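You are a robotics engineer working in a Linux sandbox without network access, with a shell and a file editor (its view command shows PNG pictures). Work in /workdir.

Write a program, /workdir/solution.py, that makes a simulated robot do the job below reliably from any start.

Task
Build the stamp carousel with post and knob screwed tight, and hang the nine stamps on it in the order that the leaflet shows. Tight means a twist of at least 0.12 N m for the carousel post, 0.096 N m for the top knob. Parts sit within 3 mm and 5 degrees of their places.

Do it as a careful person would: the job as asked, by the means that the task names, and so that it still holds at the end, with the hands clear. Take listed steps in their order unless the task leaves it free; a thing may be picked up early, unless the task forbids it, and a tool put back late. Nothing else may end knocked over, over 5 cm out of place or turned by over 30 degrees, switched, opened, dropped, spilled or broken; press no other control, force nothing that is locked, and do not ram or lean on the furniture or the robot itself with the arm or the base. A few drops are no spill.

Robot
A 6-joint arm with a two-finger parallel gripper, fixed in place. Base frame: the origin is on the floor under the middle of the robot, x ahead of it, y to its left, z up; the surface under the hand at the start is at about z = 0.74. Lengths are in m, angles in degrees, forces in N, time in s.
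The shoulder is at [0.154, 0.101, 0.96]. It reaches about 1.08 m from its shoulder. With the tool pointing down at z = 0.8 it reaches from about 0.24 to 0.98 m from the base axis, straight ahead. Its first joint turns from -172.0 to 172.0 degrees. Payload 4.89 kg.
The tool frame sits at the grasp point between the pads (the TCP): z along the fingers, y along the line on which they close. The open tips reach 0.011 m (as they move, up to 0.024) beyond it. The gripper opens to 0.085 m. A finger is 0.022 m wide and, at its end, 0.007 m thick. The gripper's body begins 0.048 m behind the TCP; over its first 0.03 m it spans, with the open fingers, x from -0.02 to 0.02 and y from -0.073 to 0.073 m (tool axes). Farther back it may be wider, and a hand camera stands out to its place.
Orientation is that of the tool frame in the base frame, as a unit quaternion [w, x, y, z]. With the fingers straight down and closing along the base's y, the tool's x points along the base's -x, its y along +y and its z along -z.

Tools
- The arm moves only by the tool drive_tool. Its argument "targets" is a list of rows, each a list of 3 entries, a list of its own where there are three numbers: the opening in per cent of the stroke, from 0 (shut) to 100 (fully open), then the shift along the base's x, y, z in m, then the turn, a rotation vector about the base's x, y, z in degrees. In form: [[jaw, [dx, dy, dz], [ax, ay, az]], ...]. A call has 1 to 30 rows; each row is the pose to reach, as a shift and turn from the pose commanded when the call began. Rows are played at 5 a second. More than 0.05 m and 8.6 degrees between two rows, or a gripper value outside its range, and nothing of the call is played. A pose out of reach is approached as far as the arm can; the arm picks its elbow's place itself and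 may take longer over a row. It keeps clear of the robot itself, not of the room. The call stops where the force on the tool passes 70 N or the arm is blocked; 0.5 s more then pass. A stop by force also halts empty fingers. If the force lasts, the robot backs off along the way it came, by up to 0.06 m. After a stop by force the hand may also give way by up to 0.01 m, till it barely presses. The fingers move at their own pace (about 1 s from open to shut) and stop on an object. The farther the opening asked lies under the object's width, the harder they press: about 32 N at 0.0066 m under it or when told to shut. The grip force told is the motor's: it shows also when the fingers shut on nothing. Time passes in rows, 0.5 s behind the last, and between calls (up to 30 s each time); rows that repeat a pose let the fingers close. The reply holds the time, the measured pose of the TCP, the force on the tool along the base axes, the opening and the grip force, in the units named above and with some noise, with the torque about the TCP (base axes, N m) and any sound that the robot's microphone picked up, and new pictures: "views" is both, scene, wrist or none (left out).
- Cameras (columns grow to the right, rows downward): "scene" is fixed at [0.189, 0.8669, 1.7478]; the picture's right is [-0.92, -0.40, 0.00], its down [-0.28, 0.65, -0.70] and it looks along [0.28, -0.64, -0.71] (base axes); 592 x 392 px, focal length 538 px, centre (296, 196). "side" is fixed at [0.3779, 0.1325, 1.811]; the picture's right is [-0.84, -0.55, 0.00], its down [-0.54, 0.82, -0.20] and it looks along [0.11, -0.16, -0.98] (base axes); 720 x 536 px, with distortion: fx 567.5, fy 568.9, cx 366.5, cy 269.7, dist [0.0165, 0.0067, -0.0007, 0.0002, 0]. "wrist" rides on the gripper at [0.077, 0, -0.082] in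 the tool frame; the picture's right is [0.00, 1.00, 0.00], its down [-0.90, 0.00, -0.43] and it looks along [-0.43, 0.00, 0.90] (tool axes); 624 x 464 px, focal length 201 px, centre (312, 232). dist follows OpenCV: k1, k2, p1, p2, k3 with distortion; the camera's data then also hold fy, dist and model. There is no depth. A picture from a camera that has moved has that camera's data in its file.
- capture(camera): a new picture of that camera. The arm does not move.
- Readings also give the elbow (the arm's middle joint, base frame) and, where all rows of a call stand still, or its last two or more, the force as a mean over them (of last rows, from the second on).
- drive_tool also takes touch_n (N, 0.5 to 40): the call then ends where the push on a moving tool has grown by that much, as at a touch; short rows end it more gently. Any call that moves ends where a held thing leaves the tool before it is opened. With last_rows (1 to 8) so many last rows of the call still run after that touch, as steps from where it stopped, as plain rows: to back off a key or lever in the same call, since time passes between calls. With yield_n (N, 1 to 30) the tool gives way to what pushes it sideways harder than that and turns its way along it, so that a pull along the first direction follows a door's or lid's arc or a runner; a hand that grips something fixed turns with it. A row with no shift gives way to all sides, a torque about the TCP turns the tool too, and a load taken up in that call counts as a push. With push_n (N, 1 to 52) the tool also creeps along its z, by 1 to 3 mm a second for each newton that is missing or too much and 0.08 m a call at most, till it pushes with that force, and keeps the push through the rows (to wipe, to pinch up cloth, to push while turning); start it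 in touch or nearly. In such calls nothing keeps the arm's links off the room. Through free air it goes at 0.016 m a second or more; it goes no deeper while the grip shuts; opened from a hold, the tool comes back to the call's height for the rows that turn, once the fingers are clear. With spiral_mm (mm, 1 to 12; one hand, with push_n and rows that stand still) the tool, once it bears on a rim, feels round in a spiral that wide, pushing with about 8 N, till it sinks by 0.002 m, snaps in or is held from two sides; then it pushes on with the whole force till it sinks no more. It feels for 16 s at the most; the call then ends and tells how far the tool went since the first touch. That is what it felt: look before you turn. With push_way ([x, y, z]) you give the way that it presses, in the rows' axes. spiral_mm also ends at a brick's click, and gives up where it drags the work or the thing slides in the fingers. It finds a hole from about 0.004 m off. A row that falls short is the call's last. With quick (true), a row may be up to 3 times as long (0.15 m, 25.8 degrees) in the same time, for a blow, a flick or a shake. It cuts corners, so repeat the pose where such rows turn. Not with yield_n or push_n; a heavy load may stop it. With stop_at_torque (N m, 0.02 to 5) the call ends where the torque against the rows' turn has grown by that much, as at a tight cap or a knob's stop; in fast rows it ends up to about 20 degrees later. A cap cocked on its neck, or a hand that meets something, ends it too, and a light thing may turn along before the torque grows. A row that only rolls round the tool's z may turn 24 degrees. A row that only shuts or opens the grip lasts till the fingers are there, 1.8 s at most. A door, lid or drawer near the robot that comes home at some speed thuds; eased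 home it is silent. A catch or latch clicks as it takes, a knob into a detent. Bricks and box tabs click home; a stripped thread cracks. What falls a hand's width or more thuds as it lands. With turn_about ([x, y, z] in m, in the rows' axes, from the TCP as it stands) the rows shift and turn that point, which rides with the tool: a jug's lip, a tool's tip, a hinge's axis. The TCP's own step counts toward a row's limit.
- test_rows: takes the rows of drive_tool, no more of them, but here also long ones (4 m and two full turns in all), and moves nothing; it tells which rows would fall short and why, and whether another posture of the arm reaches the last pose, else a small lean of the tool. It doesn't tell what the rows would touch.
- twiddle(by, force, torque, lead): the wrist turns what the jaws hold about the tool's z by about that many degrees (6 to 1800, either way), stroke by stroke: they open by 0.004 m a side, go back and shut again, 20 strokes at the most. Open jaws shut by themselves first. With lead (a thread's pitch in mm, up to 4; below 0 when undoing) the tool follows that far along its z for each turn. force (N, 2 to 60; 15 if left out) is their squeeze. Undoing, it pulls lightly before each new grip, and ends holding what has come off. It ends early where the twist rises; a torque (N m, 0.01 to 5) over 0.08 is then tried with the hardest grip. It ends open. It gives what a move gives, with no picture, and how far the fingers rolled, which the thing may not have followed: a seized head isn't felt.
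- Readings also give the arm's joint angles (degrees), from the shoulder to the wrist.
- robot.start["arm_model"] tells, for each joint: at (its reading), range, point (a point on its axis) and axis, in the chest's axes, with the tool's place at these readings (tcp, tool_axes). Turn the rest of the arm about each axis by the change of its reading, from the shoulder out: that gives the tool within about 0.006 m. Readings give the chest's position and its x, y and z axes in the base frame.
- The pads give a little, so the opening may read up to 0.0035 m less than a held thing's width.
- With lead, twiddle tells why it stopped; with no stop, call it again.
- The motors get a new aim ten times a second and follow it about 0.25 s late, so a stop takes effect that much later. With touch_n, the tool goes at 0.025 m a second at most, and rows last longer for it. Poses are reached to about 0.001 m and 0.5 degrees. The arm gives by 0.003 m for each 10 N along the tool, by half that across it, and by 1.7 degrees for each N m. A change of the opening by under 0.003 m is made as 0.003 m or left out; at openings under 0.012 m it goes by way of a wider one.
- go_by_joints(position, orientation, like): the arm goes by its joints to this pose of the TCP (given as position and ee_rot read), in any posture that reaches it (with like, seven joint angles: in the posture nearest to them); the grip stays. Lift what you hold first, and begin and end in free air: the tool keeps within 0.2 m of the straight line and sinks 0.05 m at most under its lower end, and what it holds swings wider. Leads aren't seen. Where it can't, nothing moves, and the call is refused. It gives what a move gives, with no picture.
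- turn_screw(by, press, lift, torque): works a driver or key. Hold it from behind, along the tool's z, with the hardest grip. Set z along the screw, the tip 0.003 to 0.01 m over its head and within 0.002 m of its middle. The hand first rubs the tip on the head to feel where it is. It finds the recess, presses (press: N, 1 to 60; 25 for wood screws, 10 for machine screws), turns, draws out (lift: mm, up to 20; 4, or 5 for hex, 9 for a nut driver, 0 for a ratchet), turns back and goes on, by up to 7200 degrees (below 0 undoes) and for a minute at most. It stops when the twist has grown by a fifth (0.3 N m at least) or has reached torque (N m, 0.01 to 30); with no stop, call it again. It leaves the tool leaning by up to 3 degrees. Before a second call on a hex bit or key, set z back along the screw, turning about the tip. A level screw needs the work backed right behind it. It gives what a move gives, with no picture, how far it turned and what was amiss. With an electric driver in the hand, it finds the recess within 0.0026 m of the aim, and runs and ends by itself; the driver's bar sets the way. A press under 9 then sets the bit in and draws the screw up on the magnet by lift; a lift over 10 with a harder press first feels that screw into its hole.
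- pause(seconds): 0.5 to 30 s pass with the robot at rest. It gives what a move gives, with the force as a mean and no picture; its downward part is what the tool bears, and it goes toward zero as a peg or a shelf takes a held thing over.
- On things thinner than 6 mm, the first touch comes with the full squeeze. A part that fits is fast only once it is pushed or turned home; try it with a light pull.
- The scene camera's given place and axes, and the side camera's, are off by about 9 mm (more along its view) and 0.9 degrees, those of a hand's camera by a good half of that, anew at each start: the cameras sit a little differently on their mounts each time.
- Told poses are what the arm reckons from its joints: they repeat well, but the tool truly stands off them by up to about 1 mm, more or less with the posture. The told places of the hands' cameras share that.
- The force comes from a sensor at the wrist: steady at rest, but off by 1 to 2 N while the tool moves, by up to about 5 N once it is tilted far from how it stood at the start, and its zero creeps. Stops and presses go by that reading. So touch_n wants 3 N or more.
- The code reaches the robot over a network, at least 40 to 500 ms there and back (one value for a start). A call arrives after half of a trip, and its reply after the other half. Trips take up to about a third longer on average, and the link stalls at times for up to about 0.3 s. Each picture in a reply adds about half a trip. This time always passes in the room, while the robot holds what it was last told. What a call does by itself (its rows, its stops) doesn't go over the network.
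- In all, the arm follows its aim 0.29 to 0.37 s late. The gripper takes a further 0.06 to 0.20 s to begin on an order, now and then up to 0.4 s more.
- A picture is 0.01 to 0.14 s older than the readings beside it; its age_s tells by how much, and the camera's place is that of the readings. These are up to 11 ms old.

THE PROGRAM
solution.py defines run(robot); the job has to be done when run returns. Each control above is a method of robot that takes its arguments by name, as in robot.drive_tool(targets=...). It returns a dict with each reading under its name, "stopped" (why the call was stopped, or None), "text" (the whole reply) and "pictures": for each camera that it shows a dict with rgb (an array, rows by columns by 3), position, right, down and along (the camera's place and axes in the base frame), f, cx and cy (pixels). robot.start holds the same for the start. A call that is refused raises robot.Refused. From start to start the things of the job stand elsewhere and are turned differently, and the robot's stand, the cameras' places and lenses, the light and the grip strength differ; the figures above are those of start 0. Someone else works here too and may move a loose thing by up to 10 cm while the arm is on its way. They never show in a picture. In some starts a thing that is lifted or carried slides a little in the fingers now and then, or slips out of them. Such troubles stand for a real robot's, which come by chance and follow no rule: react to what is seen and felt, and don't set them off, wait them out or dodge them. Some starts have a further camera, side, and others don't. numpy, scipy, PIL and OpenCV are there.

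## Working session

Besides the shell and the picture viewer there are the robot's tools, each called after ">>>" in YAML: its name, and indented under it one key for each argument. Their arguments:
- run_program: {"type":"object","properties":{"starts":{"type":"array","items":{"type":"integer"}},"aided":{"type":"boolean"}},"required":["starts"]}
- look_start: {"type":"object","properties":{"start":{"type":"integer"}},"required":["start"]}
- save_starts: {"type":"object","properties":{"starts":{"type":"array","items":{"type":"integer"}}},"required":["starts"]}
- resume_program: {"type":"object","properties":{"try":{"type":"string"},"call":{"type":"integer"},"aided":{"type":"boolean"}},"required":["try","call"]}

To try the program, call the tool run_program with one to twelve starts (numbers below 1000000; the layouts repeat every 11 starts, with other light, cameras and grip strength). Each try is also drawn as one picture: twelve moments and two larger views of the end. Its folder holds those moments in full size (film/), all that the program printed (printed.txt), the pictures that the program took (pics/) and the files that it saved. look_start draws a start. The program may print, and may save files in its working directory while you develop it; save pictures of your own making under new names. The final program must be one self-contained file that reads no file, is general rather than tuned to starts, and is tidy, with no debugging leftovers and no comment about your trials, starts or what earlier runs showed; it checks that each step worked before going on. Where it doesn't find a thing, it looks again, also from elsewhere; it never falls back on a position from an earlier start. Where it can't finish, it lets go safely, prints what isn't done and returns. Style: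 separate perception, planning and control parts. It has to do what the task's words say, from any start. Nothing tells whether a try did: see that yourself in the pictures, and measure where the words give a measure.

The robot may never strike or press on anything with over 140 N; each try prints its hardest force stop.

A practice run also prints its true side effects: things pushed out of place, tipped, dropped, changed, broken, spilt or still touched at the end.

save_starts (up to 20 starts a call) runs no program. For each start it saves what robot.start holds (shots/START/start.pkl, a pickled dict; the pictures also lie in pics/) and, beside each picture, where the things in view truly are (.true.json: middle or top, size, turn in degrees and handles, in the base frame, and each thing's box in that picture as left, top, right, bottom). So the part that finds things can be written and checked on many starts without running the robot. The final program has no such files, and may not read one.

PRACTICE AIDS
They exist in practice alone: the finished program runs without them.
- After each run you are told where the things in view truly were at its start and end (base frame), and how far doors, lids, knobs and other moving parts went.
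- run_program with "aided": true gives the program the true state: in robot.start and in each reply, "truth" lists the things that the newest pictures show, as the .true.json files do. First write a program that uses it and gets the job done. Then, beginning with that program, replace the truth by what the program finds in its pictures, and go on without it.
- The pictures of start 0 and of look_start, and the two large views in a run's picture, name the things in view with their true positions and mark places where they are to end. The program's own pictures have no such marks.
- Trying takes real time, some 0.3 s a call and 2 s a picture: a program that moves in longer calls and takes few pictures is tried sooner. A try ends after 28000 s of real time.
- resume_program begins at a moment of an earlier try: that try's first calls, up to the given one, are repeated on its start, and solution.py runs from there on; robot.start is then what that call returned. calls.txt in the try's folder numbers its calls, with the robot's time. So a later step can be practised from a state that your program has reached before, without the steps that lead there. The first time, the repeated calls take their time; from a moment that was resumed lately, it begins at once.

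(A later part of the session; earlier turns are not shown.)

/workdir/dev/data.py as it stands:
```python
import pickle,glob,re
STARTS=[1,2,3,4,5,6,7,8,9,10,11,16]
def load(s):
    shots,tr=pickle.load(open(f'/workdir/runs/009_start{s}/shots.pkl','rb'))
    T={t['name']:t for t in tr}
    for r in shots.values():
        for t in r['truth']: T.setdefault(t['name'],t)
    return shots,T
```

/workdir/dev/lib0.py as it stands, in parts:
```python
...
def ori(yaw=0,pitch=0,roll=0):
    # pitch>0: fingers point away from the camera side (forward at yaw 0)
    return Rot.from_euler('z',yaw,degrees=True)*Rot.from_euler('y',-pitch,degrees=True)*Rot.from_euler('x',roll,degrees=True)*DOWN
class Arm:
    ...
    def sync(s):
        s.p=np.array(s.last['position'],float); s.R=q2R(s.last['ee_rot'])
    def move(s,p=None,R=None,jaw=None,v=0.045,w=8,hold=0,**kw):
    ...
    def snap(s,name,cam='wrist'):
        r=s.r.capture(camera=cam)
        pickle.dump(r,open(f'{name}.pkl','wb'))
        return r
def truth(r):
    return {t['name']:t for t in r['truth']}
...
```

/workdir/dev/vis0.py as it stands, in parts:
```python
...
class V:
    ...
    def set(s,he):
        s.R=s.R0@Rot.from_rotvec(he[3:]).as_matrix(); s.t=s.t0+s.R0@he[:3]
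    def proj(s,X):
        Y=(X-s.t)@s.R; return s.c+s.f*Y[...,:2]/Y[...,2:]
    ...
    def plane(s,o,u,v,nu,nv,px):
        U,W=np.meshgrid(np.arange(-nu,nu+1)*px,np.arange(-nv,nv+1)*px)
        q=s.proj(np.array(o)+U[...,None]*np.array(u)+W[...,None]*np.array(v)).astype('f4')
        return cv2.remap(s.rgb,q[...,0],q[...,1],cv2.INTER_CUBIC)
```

View /workdir/viz/a.png

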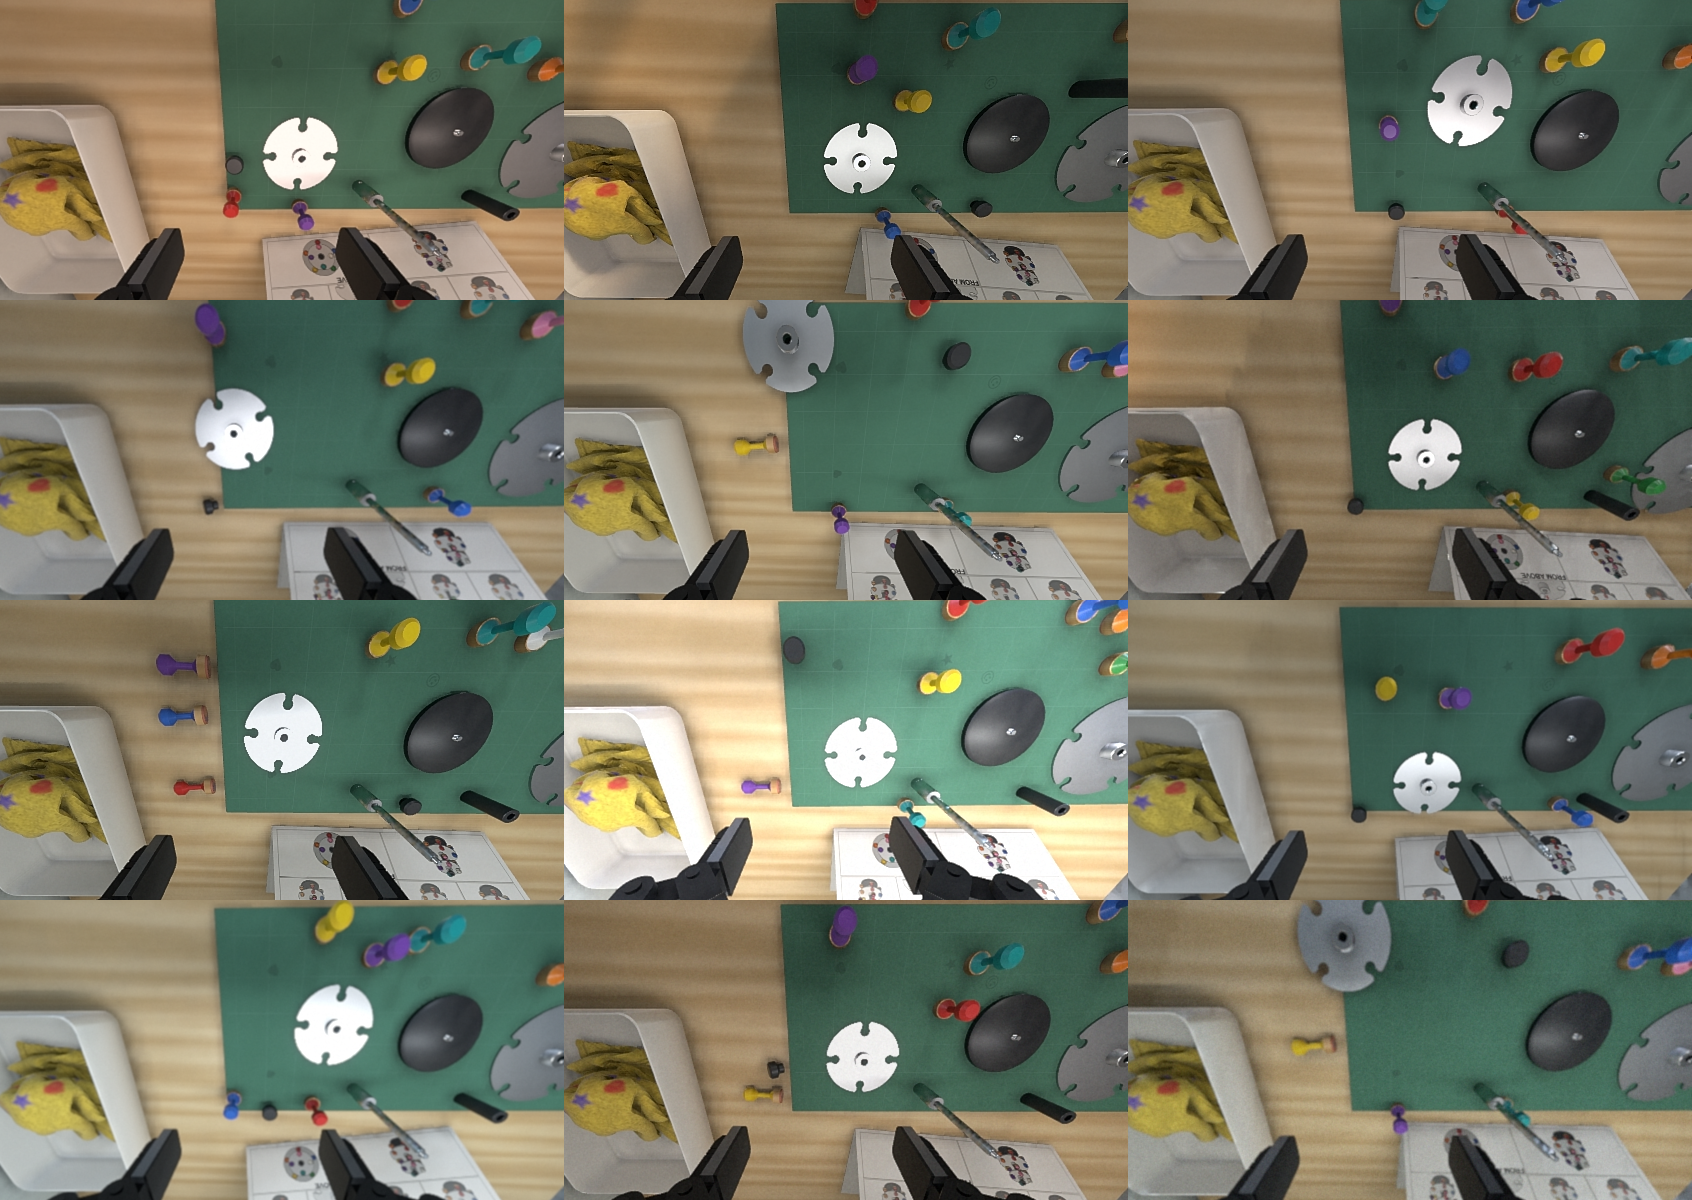

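View /workdir/viz/b.png

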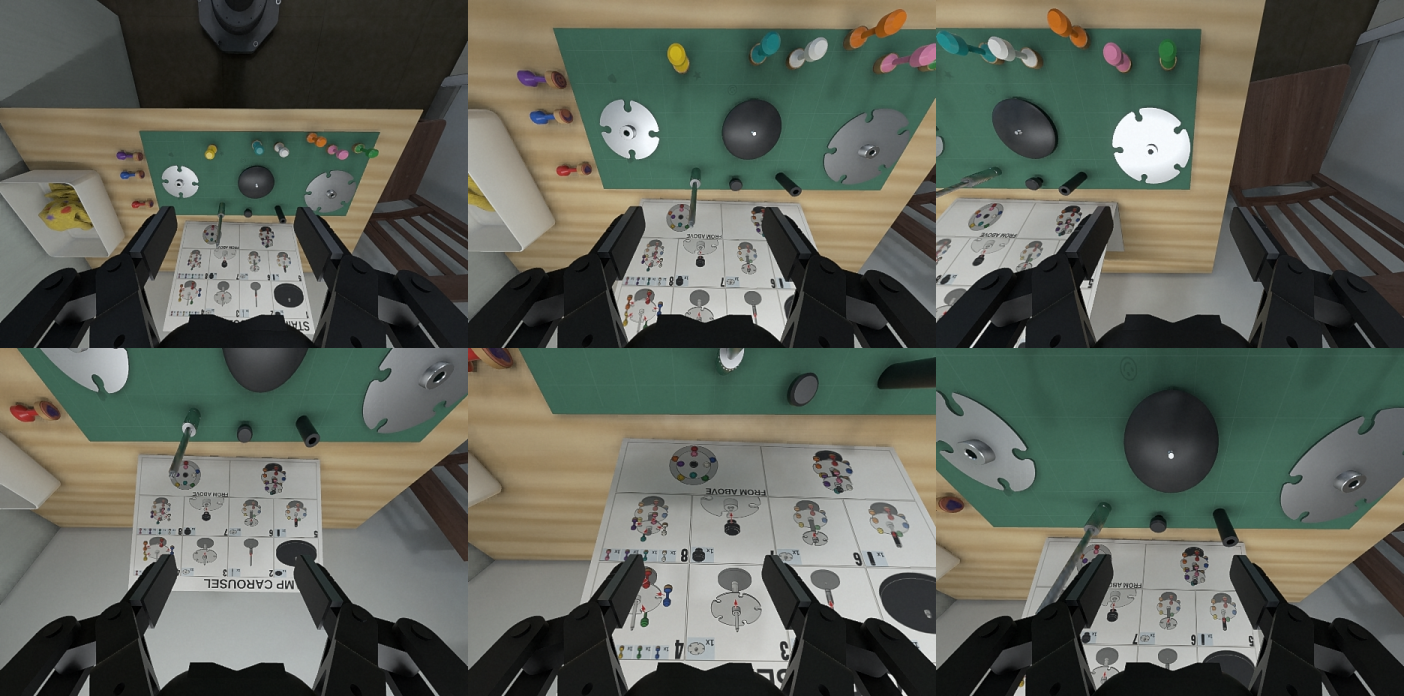

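```bash
cd /workdir; cat > /tmp/a.py <<'E'
import sys; sys.path.insert(0,'dev')
from data import *
from vis0 import *
class W(V):
    def __init__(s,r):
        p=r['pictures']['wrist']; s.rgb=p['rgb']; s.img=cv2.GaussianBlur(p['rgb'].astype('f4'),(0,0),0.6); s.f=p['f']; s.c=np.array([p['cx'],p['cy']])-0.5
        s.R0=Rot.from_matrix(np.stack([p['right'],p['down'],p['along']],1)).as_matrix(); s.t0=np.array(p['position']); s.set(np.zeros(6))
np.set_printoptions(linewidth=200,suppress=True)
cols='red orange yellow green blue pink purple teal white'.split()
for s in STARTS:
    sh,T=load(s); f=np.array(T['carousel foot']['centre']); L=T.get('carousel leaflet')
    print(s,(np.array(L['centre'])-f*[1,1,0]).round(3),L['size'],L['yaw'],L['tilt'],L['foot_top_z'],[k for k in T if 'stamp' not in k and k not in('top knob','spacer tube') and 'carousel' not in k and 'disc' not in k and 'board' not in k])
for s in STARTS:
    sh,T=load(s); f=np.array(T['carousel foot']['centre']); out={}
    vs=[W(sh[k]) for k in ('s0','s1','s2','s3')]
    def samp(X):
        v=min(vs,key=lambda v:abs(v.t[1]-X[1])); q=v.proj(np.array(X)).round().astype(int); return np.median(v.rgb[q[1]-1:q[1]+2,q[0]-1:q[0]+2].reshape(-1,3),0).astype(int)
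    o=[]
    v=vs[1]; B=v.plane([f[0]-0.01,f[1],0.746],[0,1,0],[1,0,0],60,28,0.005); o.append(np.median(B.reshape(-1,3),0).astype(int))
    B=vs[0].plane([f[0]-0.03,f[1]-0.41,0.74],[0,1,0],[1,0,0],8,28,0.005); o.append(np.median(B.reshape(-1,3),0).astype(int))
    for c in cols:
        t=T[c+' wooden stamp']; X=np.array(t['centre'])
        o.append(samp(X+[0,0,0.03]) if t['tilt']<10 else samp(X+[0,0.025*np.sign(X[1]),0.005]))
    print(s,' '.join('%3d,%3d,%3d '%tuple(x) for x in o))
sh,T=load(7); f=np.array(T['carousel foot']['centre'])
ims=[]
for z in (0.74,0.82,0.85):
  row=[]
  for k in ('first','s0'):
    v=W(sh[k]); im=v.plane([f[0]+0.1,f[1]-0.65,z],[0,1,0],[1,0,0],200,200,0.0015).copy(); im[::33,:]//=2; im[:,::33]//=2; row.append(im)
  ims.append(np.vstack(row))
Image.fromarray(np.hstack(ims)).save('viz/a.png')
E
python3 /tmp/a.py
```

```text
1 [ 0.29  -0.066  0.873] [0.42, 0.193, 0.265] -84.0 0 [0.74, 1.005] []
2 [ 0.298 -0.011  0.873] [0.42, 0.193, 0.265] -96.0 0 [0.74, 1.005] []
3 [ 0.293 -0.062  0.873] [0.42, 0.193, 0.265] -95.0 0 [0.74, 1.005] []
4 [ 0.275 -0.024  0.873] [0.42, 0.193, 0.265] -91.0 0 [0.74, 1.005] []
5 [ 0.272 -0.043  0.873] [0.42, 0.193, 0.265] -92.0 0 [0.74, 1.005] []
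6 [0.295 0.031 0.873] [0.42, 0.193, 0.265] -94.0 0 [0.74, 1.005] []
7 [ 0.277 -0.054  0.873] [0.42, 0.193, 0.265] -92.0 0 [0.74, 1.005] []
8 [ 0.297 -0.058  0.873] [0.42, 0.193, 0.265] -91.0 0 [0.74, 1.005] []
9 [ 0.294 -0.049  0.873] [0.42, 0.193, 0.265] -87.0 0 [0.74, 1.005] []
10 [ 0.303 -0.094  0.873] [0.42, 0.193, 0.265] -83.0 0 [0.74, 1.005] []
11 [ 0.301 -0.025  0.873] [0.42, 0.193, 0.265] -96.0 0 [0.74, 1.005] []
16 [ 0.272 -0.043  0.873] [0.42, 0.193, 0.265] -92.0 0 [0.74, 1.005] []
1  76,104, 83  181,141,103  194, 55, 48  194, 96, 30  203,158, 32   52,102, 51   55, 86,147  189,104,123  116, 69,134   44,109,101  195,176,162 
2  49, 75, 60  138,113, 82  114, 27, 24  142, 75, 18  145,121, 33   27, 73, 35   43, 76,136  135, 80, 98   67, 40, 90   22, 89, 86  124,123,119 
3  56, 85, 71  159,133,102  169, 52, 52  152, 79, 21  171,141, 28   50,120, 64   41, 78,148  148, 86,109  123, 94,149   30,107,107  190,187,188 
4  60, 92, 81  146,129,102  142, 43, 41  145, 79, 27  154,131, 29   31, 76, 40   59, 92,168  153, 93,119   81, 53,114   31,105,106  154,156,158 
5  66,101, 85  164,143,111  168, 44, 42  187,102, 30  191,161, 47   42,109, 54   46, 90,169  189,115,146  110, 75,150   53,151,150  208,209,207 
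6  52, 80, 67  133,113, 87  138, 37, 33  139, 76, 24  187,157, 35   62,121, 69   36, 67,128  130, 78, 99   79, 49,108   28, 97, 98  141,141,139 
7  67,103, 88  131,111, 92  156, 46, 43  179,100, 32  189,166, 31   46,114, 59   48, 83,150  187,116,148   76, 51,106   34,115,115  169,172,171 
8 109,162,138  246,215,170  255, 78, 76  255,150, 50  255,255, 64   67,155, 87   69,129,240  227,141,178  192,146,190  141,209,205  255,254,245 
9  56, 89, 78  145,131,104  147, 41, 40  166, 94, 31  142,126, 28   39,103, 56   52, 94,176  146, 90,120   88, 61,133   25, 98,102  152,160,165 
10  77,120,106  186,168,133  223, 74, 72  189,109, 37  199,179, 39   51,133, 73   63,112,204  202,129,170  111, 73,169   39,150,158  182,192,197 
11  68,100, 84  149,126, 94  182, 58, 54  160, 85, 26  186,156, 42   45,108, 55   41, 78,149  180,108,135   89, 52,120   36,125,124  173,170,164 
16  63, 98, 83  154,137,110  148, 42, 39  158, 88, 26  188,161, 42   42,103, 54   40, 78,145  167,103,135  118, 78,163   51,145,145  210,214,211 
```

View /workdir/viz/a.png

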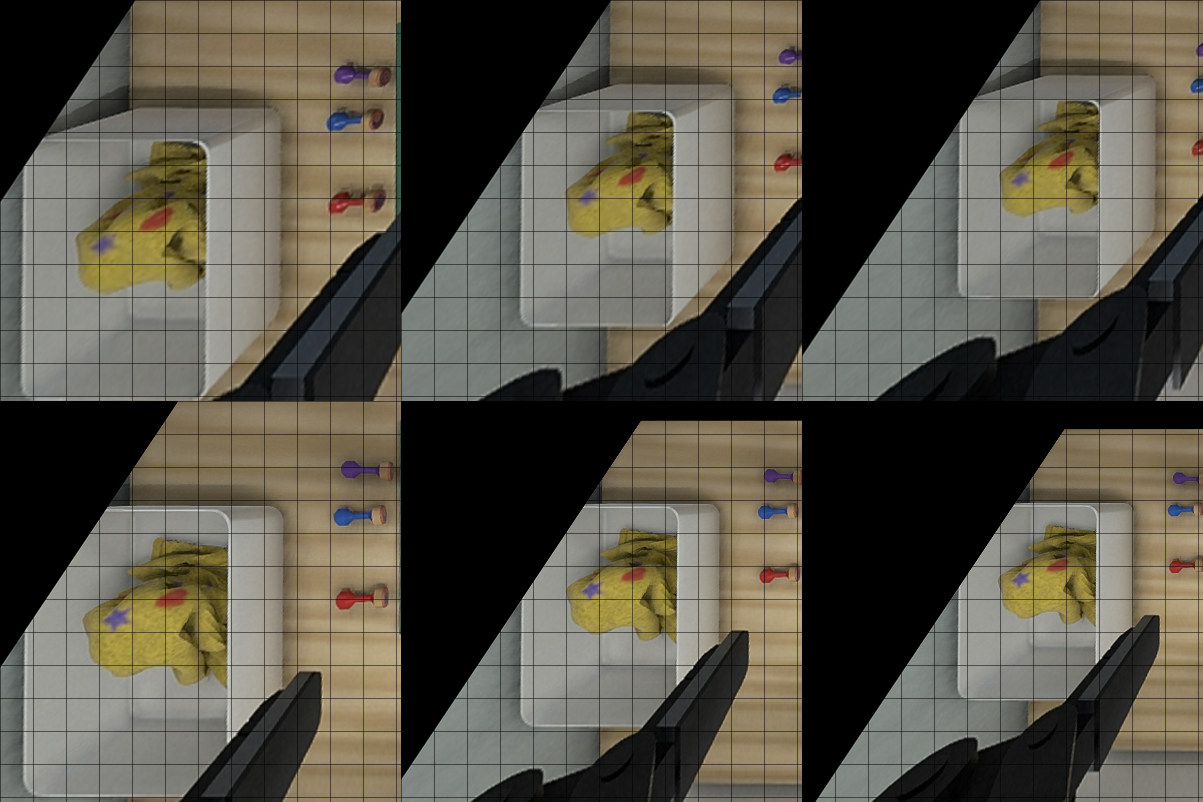

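```bash
cd /workdir; tail -4 runs/008_start0/calls.txt; cat > dev/e7.py <<'E'
def run(robot):
    a=Arm(robot); a.jaw=50
    F=np.array([0.5968,0.0018])
    def tr(ns,cam='scene'):
        T=truth(robot.capture(camera=cam)); return [(n.split()[0]+n.split()[1],T[n]['centre'],T[n]['yaw'],T[n]['tilt']) for n in ns if n in T]
    def b(tag,r): print(tag,r['t'],r['position'],r['ft_force'],r['wrist_torque'],r['width'],r['stopped'],r['text'].split('chest axes')[1].split('\n')[1:])
    g=np.array([0.6523,-0.3758,0.755]); R=ori(-90,-33); z=R.apply([0,0,1]); p=g-0.016*z+[0,0,0.0015]
    a.move([*p[:2],1.03],R); a.move(p-0.06*z); a.move(p,v=0.015,hold=1); a.snap('k0'); b('grip',a.move(jaw=0,hold=2)); a.move(p+[0,0,0.13])
    R2=ori(-90,33); z=R2.apply([0,0,1]); S=np.array([0.60,-0.25]); p2=np.array([*S,0.746+0.018+0.0015])-0.016*z
    a.move(p2+[0,0,0.12],R2); a.move(p2+[0,0,0.01],hold=2); a.snap('k1'); print(tr(['top knob']))
    b('put',a.move(p2-[0,0,0.006],v=0.002,touch_n=3)); a.move(jaw=55,hold=2); a.move(a.p-0.04*z,v=0.02); a.move([*S,0.9],ori()); t=tr(['top knob']); print(t)
    K=np.array(t[0][1][:2])+[-0.0003,-0.0003]
    a.move([*K,0.80]); a.move([*K,0.7785],v=0.015,hold=1); b('grip',a.move(jaw=0,hold=2)); a.move([*K,0.99]); a.move([*F,0.99],hold=2); a.snap('k2')
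    b('on',a.move([*F,0.968],v=0.002,touch_n=4)); N=['top knob','small slotted disc','spacer tube','large slotted disc','carousel post','carousel foot']; print(tr(N))
    for tq in (0.1,0.1,0.13,0.16,0.2,0.25,0.32,0.45,0.7):
        r=robot.twiddle(by=1800 if tq<0.11 else 90,force=15,torque=tq,lead=1.0); b(f'tw{tq}',r); print('   ',[(x[0],x[2]) for x in tr(N)],tr(N[:1]))
    a.last=r; a.sync(); a.move(jaw=60,hold=2); a.move([*F,1.04]); a.snap('k3')
E
cat dev/lib0.py dev/e7.py > solution.py
```

```text
113 334.8 s drive_tool
114 335.9 s drive_tool
115 336.1 s capture
116 336.2 s capture
```

>>> resume_program:
  try: "runs/008_start0"
  call: 114
  aided: true

```text
start 0: the program ran to its end; ended at 624 s after 53 calls; force stops 0; side effects: none; picture: runs/010_start0/film.png
truly, at the start (base frame, m): spacer tube middle [0.712, 0.092, 0.781], turned -90.0 degrees; large slotted disc middle [0.633, 0.202, 0.756], turned -90.0 degrees; red wooden stamp middle [0.557, -0.108, 0.78], turned 58.0 degrees; orange wooden stamp middle [0.497, 0.116, 0.78], turned 59.0 degrees; yellow wooden stamp middle [0.703, -0.398, 0.753], turned 177.0 degrees; green wooden stamp middle [0.494, 0.282, 0.78], turned -44.0 degrees; blue wooden stamp middle [0.44, 0.064, 0.78], turned -35.0 degrees; small slotted disc middle [0.637, -0.223, 0.756], turned -90.0 degrees; pink wooden stamp middle [0.517, 0.221, 0.78], turned 25.0 degrees; purple wooden stamp middle [0.467, -0.27, 0.78], turned -5.0 degrees; teal wooden stamp middle [0.499, -0.078, 0.78], turned -98.0 degrees; white wooden stamp middle [0.435, 0.35, 0.78], turned -32.0 degrees; carousel post middle [0.692, -0.113, 0.835], turned -90.0 degrees; top knob middle [0.653, -0.371, 0.753], turned -159.0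 degrees; carousel foot middle [0.597, 0.002, 0.761], turned -90.0 degrees; green work board middle [0.587, 0.002, 0.748], turned -90.0 degrees
truly, at the end (base frame, m): spacer tube middle [0.597, 0.002, 0.883], turned -111.0 degrees; large slotted disc middle [0.598, 0.002, 0.838], turned -101.0 degrees; red wooden stamp middle [0.557, -0.109, 0.78], turned 58.0 degrees; orange wooden stamp middle [0.497, 0.116, 0.78], turned 59.0 degrees; yellow wooden stamp middle [0.703, -0.398, 0.753], turned 177.0 degrees; green wooden stamp middle [0.661, 0.032, 0.819], turned -180.0 degrees; blue wooden stamp middle [0.589, 0.071, 0.819], turned -112.0 degrees; small slotted disc middle [0.597, 0.002, 0.928], turned -111.0 degrees; pink wooden stamp middle [0.517, 0.221, 0.78], turned 25.0 degrees; purple wooden stamp middle [0.467, -0.27, 0.78], turned -5.0 degrees; teal wooden stamp middle [0.499, -0.078, 0.78], turned -98.0 degrees; white wooden stamp middle [0.435, 0.35, 0.78], turned -32.0 degrees; top knob middle [0.597, 0.002, 0.952], turned -166.0 degrees; carousel foot middle [0.597, 0.002, 0.761], turned -90.0 degrees; green work board middle [0.587, 0.002, 0.748], turned -90.0 degrees; carousel leaflet middle [0.898, -0.023, 0.873], turned -96.0 degrees
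otted', -81.0), ('carouselpost', -69.0), ('carouselfoot', -90.0)] [('topknob', [0.597, 0.002, 0.953], -45.0, 0)]
tw0.16 536.0 [0.597, 0.0027, 0.9742] [0.4, 0.2, 0.0] [-0.04, 0.08, 0.0] 0.0445 None ['fingers rolled: 90.0', 'strokes: 2']
    [('topknob', -135.0), ('smallslotted', -94.0), ('spacertube', -94.0), ('largeslotted', -84.0), ('carouselpost', -73.0), ('carouselfoot', -90.0)] [('topknob', [0.597, 0.002, 0.952], -135.0, 0)]
tw0.2 557.6 [0.5971, 0.0026, 0.9745] [-0.3, 0.2, 0.0] [-0.04, -0.01, 0.01] 0.0445 the twist at the wrist rose to the torque asked for ['fingers rolled: 17.0', 'strokes: 2', 'stopped: the twist at the wrist rose to the torque asked for']
    [('topknob', -164.0), ('smallslotted', -111.0), ('spacertube', -110.0), ('largeslotted', -101.0), ('carouselpost', -90.0), ('carouselfoot', -90.0)] [('topknob', [0.597, 0.002, 0.952], -164.0, 0)]
tw0.25 570.5 [0.5972, 0.0026, 0.9746] [0.1, 0.5, -0.2] [-0.06, 0.05, 0.01] 0.0445 the twist at the wrist rose to the torque asked for ['fingers rolled: 1.0', 'strokes: 2', 'stopped: the twist at the wrist rose to the torque asked for']
    [('topknob', -165.0), ('smallslotted', -111.0), ('spacertube', -110.0), ('largeslotted', -101.0), ('carouselpost', -90.0), ('carouselfoot', -90.0)] [('topknob', [0.597, 0.002, 0.952], -165.0, 0)]
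tw0.32 590.2 [0.5969, 0.0027, 0.9747] [-0.2, 0.5, 0.0] [-0.09, 0.0, 0.01] 0.0445 the twist at the wrist rose to the torque asked for ['fingers rolled: 1.0', 'strokes: 2', 'stopped: the twist at the wrist rose to the torque asked for']
    [('topknob', -165.0), ('smallslotted', -111.0), ('spacertube', -110.0), ('largeslotted', -101.0), ('carouselpost', -90.0), ('carouselfoot', -90.0)] [('topknob', [0.597, 0.002, 0.952], -165.0, 0)]
tw0.45 603.9 [0.5971, 0.0035, 0.9748] [0.1, 0.2, -0.1] [-0.04, 0.06, 0.03] 0.0445 the twist at the wrist rose to the torque asked for ['fingers rolled: 9.0', 'strokes: 2', 'stopped: the twist at the wrist rose to the torque asked for']
    [('topknob', -163.0), ('smallslotted', -111.0), ('spacertube', -110.0), ('largeslotted', -101.0), ('carouselpost', -90.0), ('carouselfoot', -90.0)] [('topknob', [0.597, 0.002, 0.952], -163.0, 0)]
tw0.7 619.8 [0.5967, 0.0025, 0.9746] [0.6, 0.0, -0.1] [0.0, 0.13, 0.02] 0.0445 None ['fingers rolled: 90.0', 'strokes: 2']
    [('topknob', -166.0), ('smallslotted', -111.0), ('spacertube', -111.0), ('largeslotted', -101.0), ('carouselpost', -90.0), ('carouselfoot', -90.0)] [('topknob', [0.597, 0.002, 0.952], -166.0, 0)]
```

```bash
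cd /workdir; ls -la . dev runs shots | head -120; cat dev/lib0.py; cat dev/vis0.py; cat dev/data.py; cat dev/show.py
```

```text
.:
total 36
drwxr-xr-x  8 agent agent 4096 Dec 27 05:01 .
drwxr-xr-x 22 root  root  4096 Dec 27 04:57 ..
drwxr-xr-x  2 agent agent 4096 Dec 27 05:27 dev
drwxr-xr-x  2 agent agent 4096 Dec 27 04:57 pics
drwxr-xr-x 22 agent agent 4096 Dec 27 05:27 runs
drwxr-xr-x 22 agent agent 4096 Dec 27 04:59 shots
-rw-r--r--  1 agent agent 3484 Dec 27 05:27 solution.py
drwxr-xr-x  3 agent agent 4096 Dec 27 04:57 start0
drwxr-xr-x  2 agent agent 4096 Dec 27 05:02 viz

dev:
total 56
drwxr-xr-x 2 agent agent 4096 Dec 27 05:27 .
drwxr-xr-x 8 agent agent 4096 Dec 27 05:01 ..
-rw-r--r-- 1 agent agent  283 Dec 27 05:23 data.py
-rw-r--r-- 1 agent agent 1232 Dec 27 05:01 e1.py
-rw-r--r-- 1 agent agent 1838 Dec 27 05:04 e2.py
-rw-r--r-- 1 agent agent  994 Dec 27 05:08 e3.py
-rw-r--r-- 1 agent agent 1246 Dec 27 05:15 e4.py
-rw-r--r-- 1 agent agent 2674 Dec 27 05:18 e5.py
-rw-r--r-- 1 agent agent 1373 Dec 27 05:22 e6.py
-rw-r--r-- 1 agent agent 1658 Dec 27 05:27 e7.py
-rw-r--r-- 1 agent agent  176 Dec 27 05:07 he0.npy
-rw-r--r-- 1 agent agent 1826 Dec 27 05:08 lib0.py
-rw-r--r-- 1 agent agent  939 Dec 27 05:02 show.py
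-rw-r--r-- 1 agent agent 1614 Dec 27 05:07 vis0.py

runs:
total 88
drwxr-xr-x 22 agent agent 4096 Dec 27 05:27 .
drwxr-xr-x  8 agent agent 4096 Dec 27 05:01 ..
drwxr-xr-x  3 agent agent 4096 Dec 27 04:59 002_start1
drwxr-xr-x  4 agent agent 4096 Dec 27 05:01 003_start0
drwxr-xr-x  4 agent agent 4096 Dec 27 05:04 004_start0
drwxr-xr-x  4 agent agent 4096 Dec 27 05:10 005_start0
drwxr-xr-x  4 agent agent 4096 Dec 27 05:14 006_start0
drwxr-xr-x  4 agent agent 4096 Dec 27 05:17 007_start0
drwxr-xr-x  4 agent agent 4096 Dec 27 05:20 008_start0
drwxr-xr-x  4 agent agent 4096 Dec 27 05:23 009_start1
drwxr-xr-x  4 agent agent 4096 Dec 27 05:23 009_start10
drwxr-xr-x  4 agent agent 4096 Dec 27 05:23 009_start11
drwxr-xr-x  4 agent agent 4096 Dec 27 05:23 009_start16
drwxr-xr-x  4 agent agent 4096 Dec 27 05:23 009_start2
drwxr-xr-x  4 agent agent 4096 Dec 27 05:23 009_start3
drwxr-xr-x  4 agent agent 4096 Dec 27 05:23 009_start4
drwxr-xr-x  4 agent agent 4096 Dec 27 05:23 009_start5
drwxr-xr-x  4 agent agent 4096 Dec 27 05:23 009_start6
drwxr-xr-x  4 agent agent 4096 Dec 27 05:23 009_start7
drwxr-xr-x  4 agent agent 4096 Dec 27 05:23 009_start8
drwxr-xr-x  4 agent agent 4096 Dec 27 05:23 009_start9
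drwxr-xr-x  4 agent agent 4096 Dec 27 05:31 010_start0

shots:
total 88
drwxr-xr-x 22 agent agent 4096 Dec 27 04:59 .
drwxr-xr-x  8 agent agent 4096 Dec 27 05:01 ..
drwxr-xr-x  3 agent agent 4096 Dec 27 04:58 0
drwxr-xr-x  3 agent agent 4096 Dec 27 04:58 1
drwxr-xr-x  3 agent agent 4096 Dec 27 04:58 10
drwxr-xr-x  3 agent agent 4096 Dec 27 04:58 11
drwxr-xr-x  3 agent agent 4096 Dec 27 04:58 12
drwxr-xr-x  3 agent agent 4096 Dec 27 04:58 13
drwxr-xr-x  3 agent agent 4096 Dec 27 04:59 14
drwxr-xr-x  3 agent agent 4096 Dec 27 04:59 15
drwxr-xr-x  3 agent agent 4096 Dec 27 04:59 16
drwxr-xr-x  3 agent agent 4096 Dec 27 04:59 17
drwxr-xr-x  3 agent agent 4096 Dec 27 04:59 18
drwxr-xr-x  3 agent agent 4096 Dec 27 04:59 19
drwxr-xr-x  3 agent agent 4096 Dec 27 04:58 2
drwxr-xr-x  3 agent agent 4096 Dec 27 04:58 3
drwxr-xr-x  3 agent agent 4096 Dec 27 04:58 4
drwxr-xr-x  3 agent agent 4096 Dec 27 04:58 5
drwxr-xr-x  3 agent agent 4096 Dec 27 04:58 6
drwxr-xr-x  3 agent agent 4096 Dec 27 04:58 7
drwxr-xr-x  3 agent agent 4096 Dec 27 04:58 8
drwxr-xr-x  3 agent agent 4096 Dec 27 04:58 9
import numpy as np, pickle
from scipy.spatial.transform import Rotation as Rot
def q2R(q): return Rot.from_quat([q[1],q[2],q[3],q[0]])
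DOWN=Rot.from_matrix(np.diag([-1.,1,-1]))
CAM=np.array([0.077,0,-0.082])
def ori(yaw=0,pitch=0,roll=0):
    # pitch>0: fingers point away from the camera side (forward at yaw 0)
    return Rot.from_euler('z',yaw,degrees=True)*Rot.from_euler('y',-pitch,degrees=True)*Rot.from_euler('x',roll,degrees=True)*DOWN
class Arm:
    def __init__(s,robot):
        s.r=robot; s.last=robot.start; s.sync(); s.jaw=100*min(1,robot.start['width']/0.085); s.n=0
    def sync(s):
        s.p=np.array(s.last['position'],float); s.R=q2R(s.last['ee_rot'])
    def move(s,p=None,R=None,jaw=None,v=0.045,w=8,hold=0,**kw):
        p=s.p if p is None else np.array(p,float); R=s.R if R is None else R
        jaw=s.jaw if jaw is None else jaw
        rv=(R*s.R.inv()).as_rotvec(degrees=True); d=p-s.p
        n=max(1,int(np.ceil(max(np.linalg.norm(d)/v,np.linalg.norm(rv)/w))))
        done=0
        while done<n:
            m=min(30-hold,n-done)
            rows=[[jaw,list(d*(i+1)/n),list(rv*(i+1)/n)] for i in range(m)]
            done+=m
            if done==n: rows+=[rows[-1]]*hold
            s.last=s.r.drive_tool(targets=rows,**kw)
            s.p=s.p+d*m/n; s.R=Rot.from_rotvec(rv*m/n,degrees=True)*s.R
            if s.last['stopped']:
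                print('STOP',s.last['stopped']); s.sync(); break
        s.jaw=jaw
        return s.last
    def snap(s,name,cam='wrist'):
        r=s.r.capture(camera=cam)
        pickle.dump(r,open(f'{name}.pkl','wb'))
        return r
def truth(r):
    return {t['name']:t for t in r['truth']}
def brief(tag,r):
    keep=[l for l in r['text'].split('\n') if not l.startswith(('chest','elbow','joint','ee_rot','t:'))]
    print(tag,r.get('t'),' | '.join(keep))
import numpy as np, cv2, pickle, sys
from scipy.spatial.transform import Rotation as Rot
from scipy.optimize import least_squares
from scipy.ndimage import map_coordinates
from PIL import Image
class V:
    def __init__(s,f,cam='wrist'):
        p=pickle.load(open(f,'rb'))['pictures'][cam]
        s.rgb=p['rgb']; s.img=cv2.GaussianBlur(p['rgb'].astype('f4'),(0,0),0.6); s.f=p['f']; s.c=np.array([p['cx'],p['cy']])-0.5
        s.R0=Rot.from_matrix(np.stack([p['right'],p['down'],p['along']],1)).as_matrix(); s.t0=np.array(p['position']); s.set(np.zeros(6))
    def set(s,he):
        s.R=s.R0@Rot.from_rotvec(he[3:]).as_matrix(); s.t=s.t0+s.R0@he[:3]
    def proj(s,X):
        Y=(X-s.t)@s.R; return s.c+s.f*Y[...,:2]/Y[...,2:]
    def ray(s,q):
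        q=np.asarray(q,float); d=np.concatenate([(q-s.c)/s.f,np.ones(q.shape[:-1]+(1,))],-1); return d@s.R.T
    def onz(s,q,z):
        d=s.ray(q); return s.t+d*((z-s.t[2])/d[...,2:])
    def edges(s,q,n,rng):
        k=np.arange(-rng-1,rng+1.01,0.5); P=q[:,None]+k[None,:,None]*n[:,None]
        pr=cv2.remap(s.img,P[...,0].astype('f4'),P[...,1].astype('f4'),cv2.INTER_CUBIC)
        g=np.linalg.norm(pr[:,2:]-pr[:,:-2],axis=-1); k=k[1:-1]
        i=np.argmax(g[:,1:-1],1)+1; r=np.arange(len(q)); a,b,c=g[r,i-1],g[r,i],g[r,i+1]
        return k[i]+0.5*np.clip(0.5*(a-c)/np.minimum(a-2*b+c,-1e-6),-1,1),b
    def plane(s,o,u,v,nu,nv,px):
        U,W=np.meshgrid(np.arange(-nu,nu+1)*px,np.arange(-nv,nv+1)*px)
        q=s.proj(np.array(o)+U[...,None]*np.array(u)+W[...,None]*np.array(v)).astype('f4')
        return cv2.remap(s.rgb,q[...,0],q[...,1],cv2.INTER_CUBIC)
import pickle,glob,re
STARTS=[1,2,3,4,5,6,7,8,9,10,11,16]
def load(s):
    shots,tr=pickle.load(open(f'/workdir/runs/009_start{s}/shots.pkl','rb'))
    T={t['name']:t for t in tr}
    for r in shots.values():
        for t in r['truth']: T.setdefault(t['name'],t)
    return shots,T
import sys,pickle,numpy as np,cv2
from PIL import Image
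# show.py out scale cols files...
out=sys.argv[1]; sc=float(sys.argv[2]); cols=int(sys.argv[3]); ims=[]
for f in sys.argv[4:]:
    crop=None
    if ':' in f: f,c=f.split(':'); crop=list(map(int,c.split(',')))
    if f.endswith('pkl'):
        r=pickle.load(open(f,'rb')); im=list(r['pictures'].values())[0]['rgb']
    else: im=np.array(Image.open(f).convert('RGB'))
    if crop: im=im[crop[1]:crop[3],crop[0]:crop[2]]
    im=cv2.resize(im,None,fx=sc,fy=sc,interpolation=cv2.INTER_CUBIC if sc>=1 else cv2.INTER_AREA)
    cv2.putText(im,f.split('/')[-1],(5,18),0,0.55,(255,255,0),1); ims.append(im)
h=max(i.shape[0] for i in ims); w=max(i.shape[1] for i in ims)
ims=[np.pad(i,((0,h-i.shape[0]),(0,w-i.shape[1]),(0,0))) for i in ims]
while len(ims)%cols: ims.append(np.zeros_like(ims[0]))
Image.fromarray(np.vstack([np.hstack(ims[k:k+cols]) for k in range(0,len(ims),cols)])).save(out)
```

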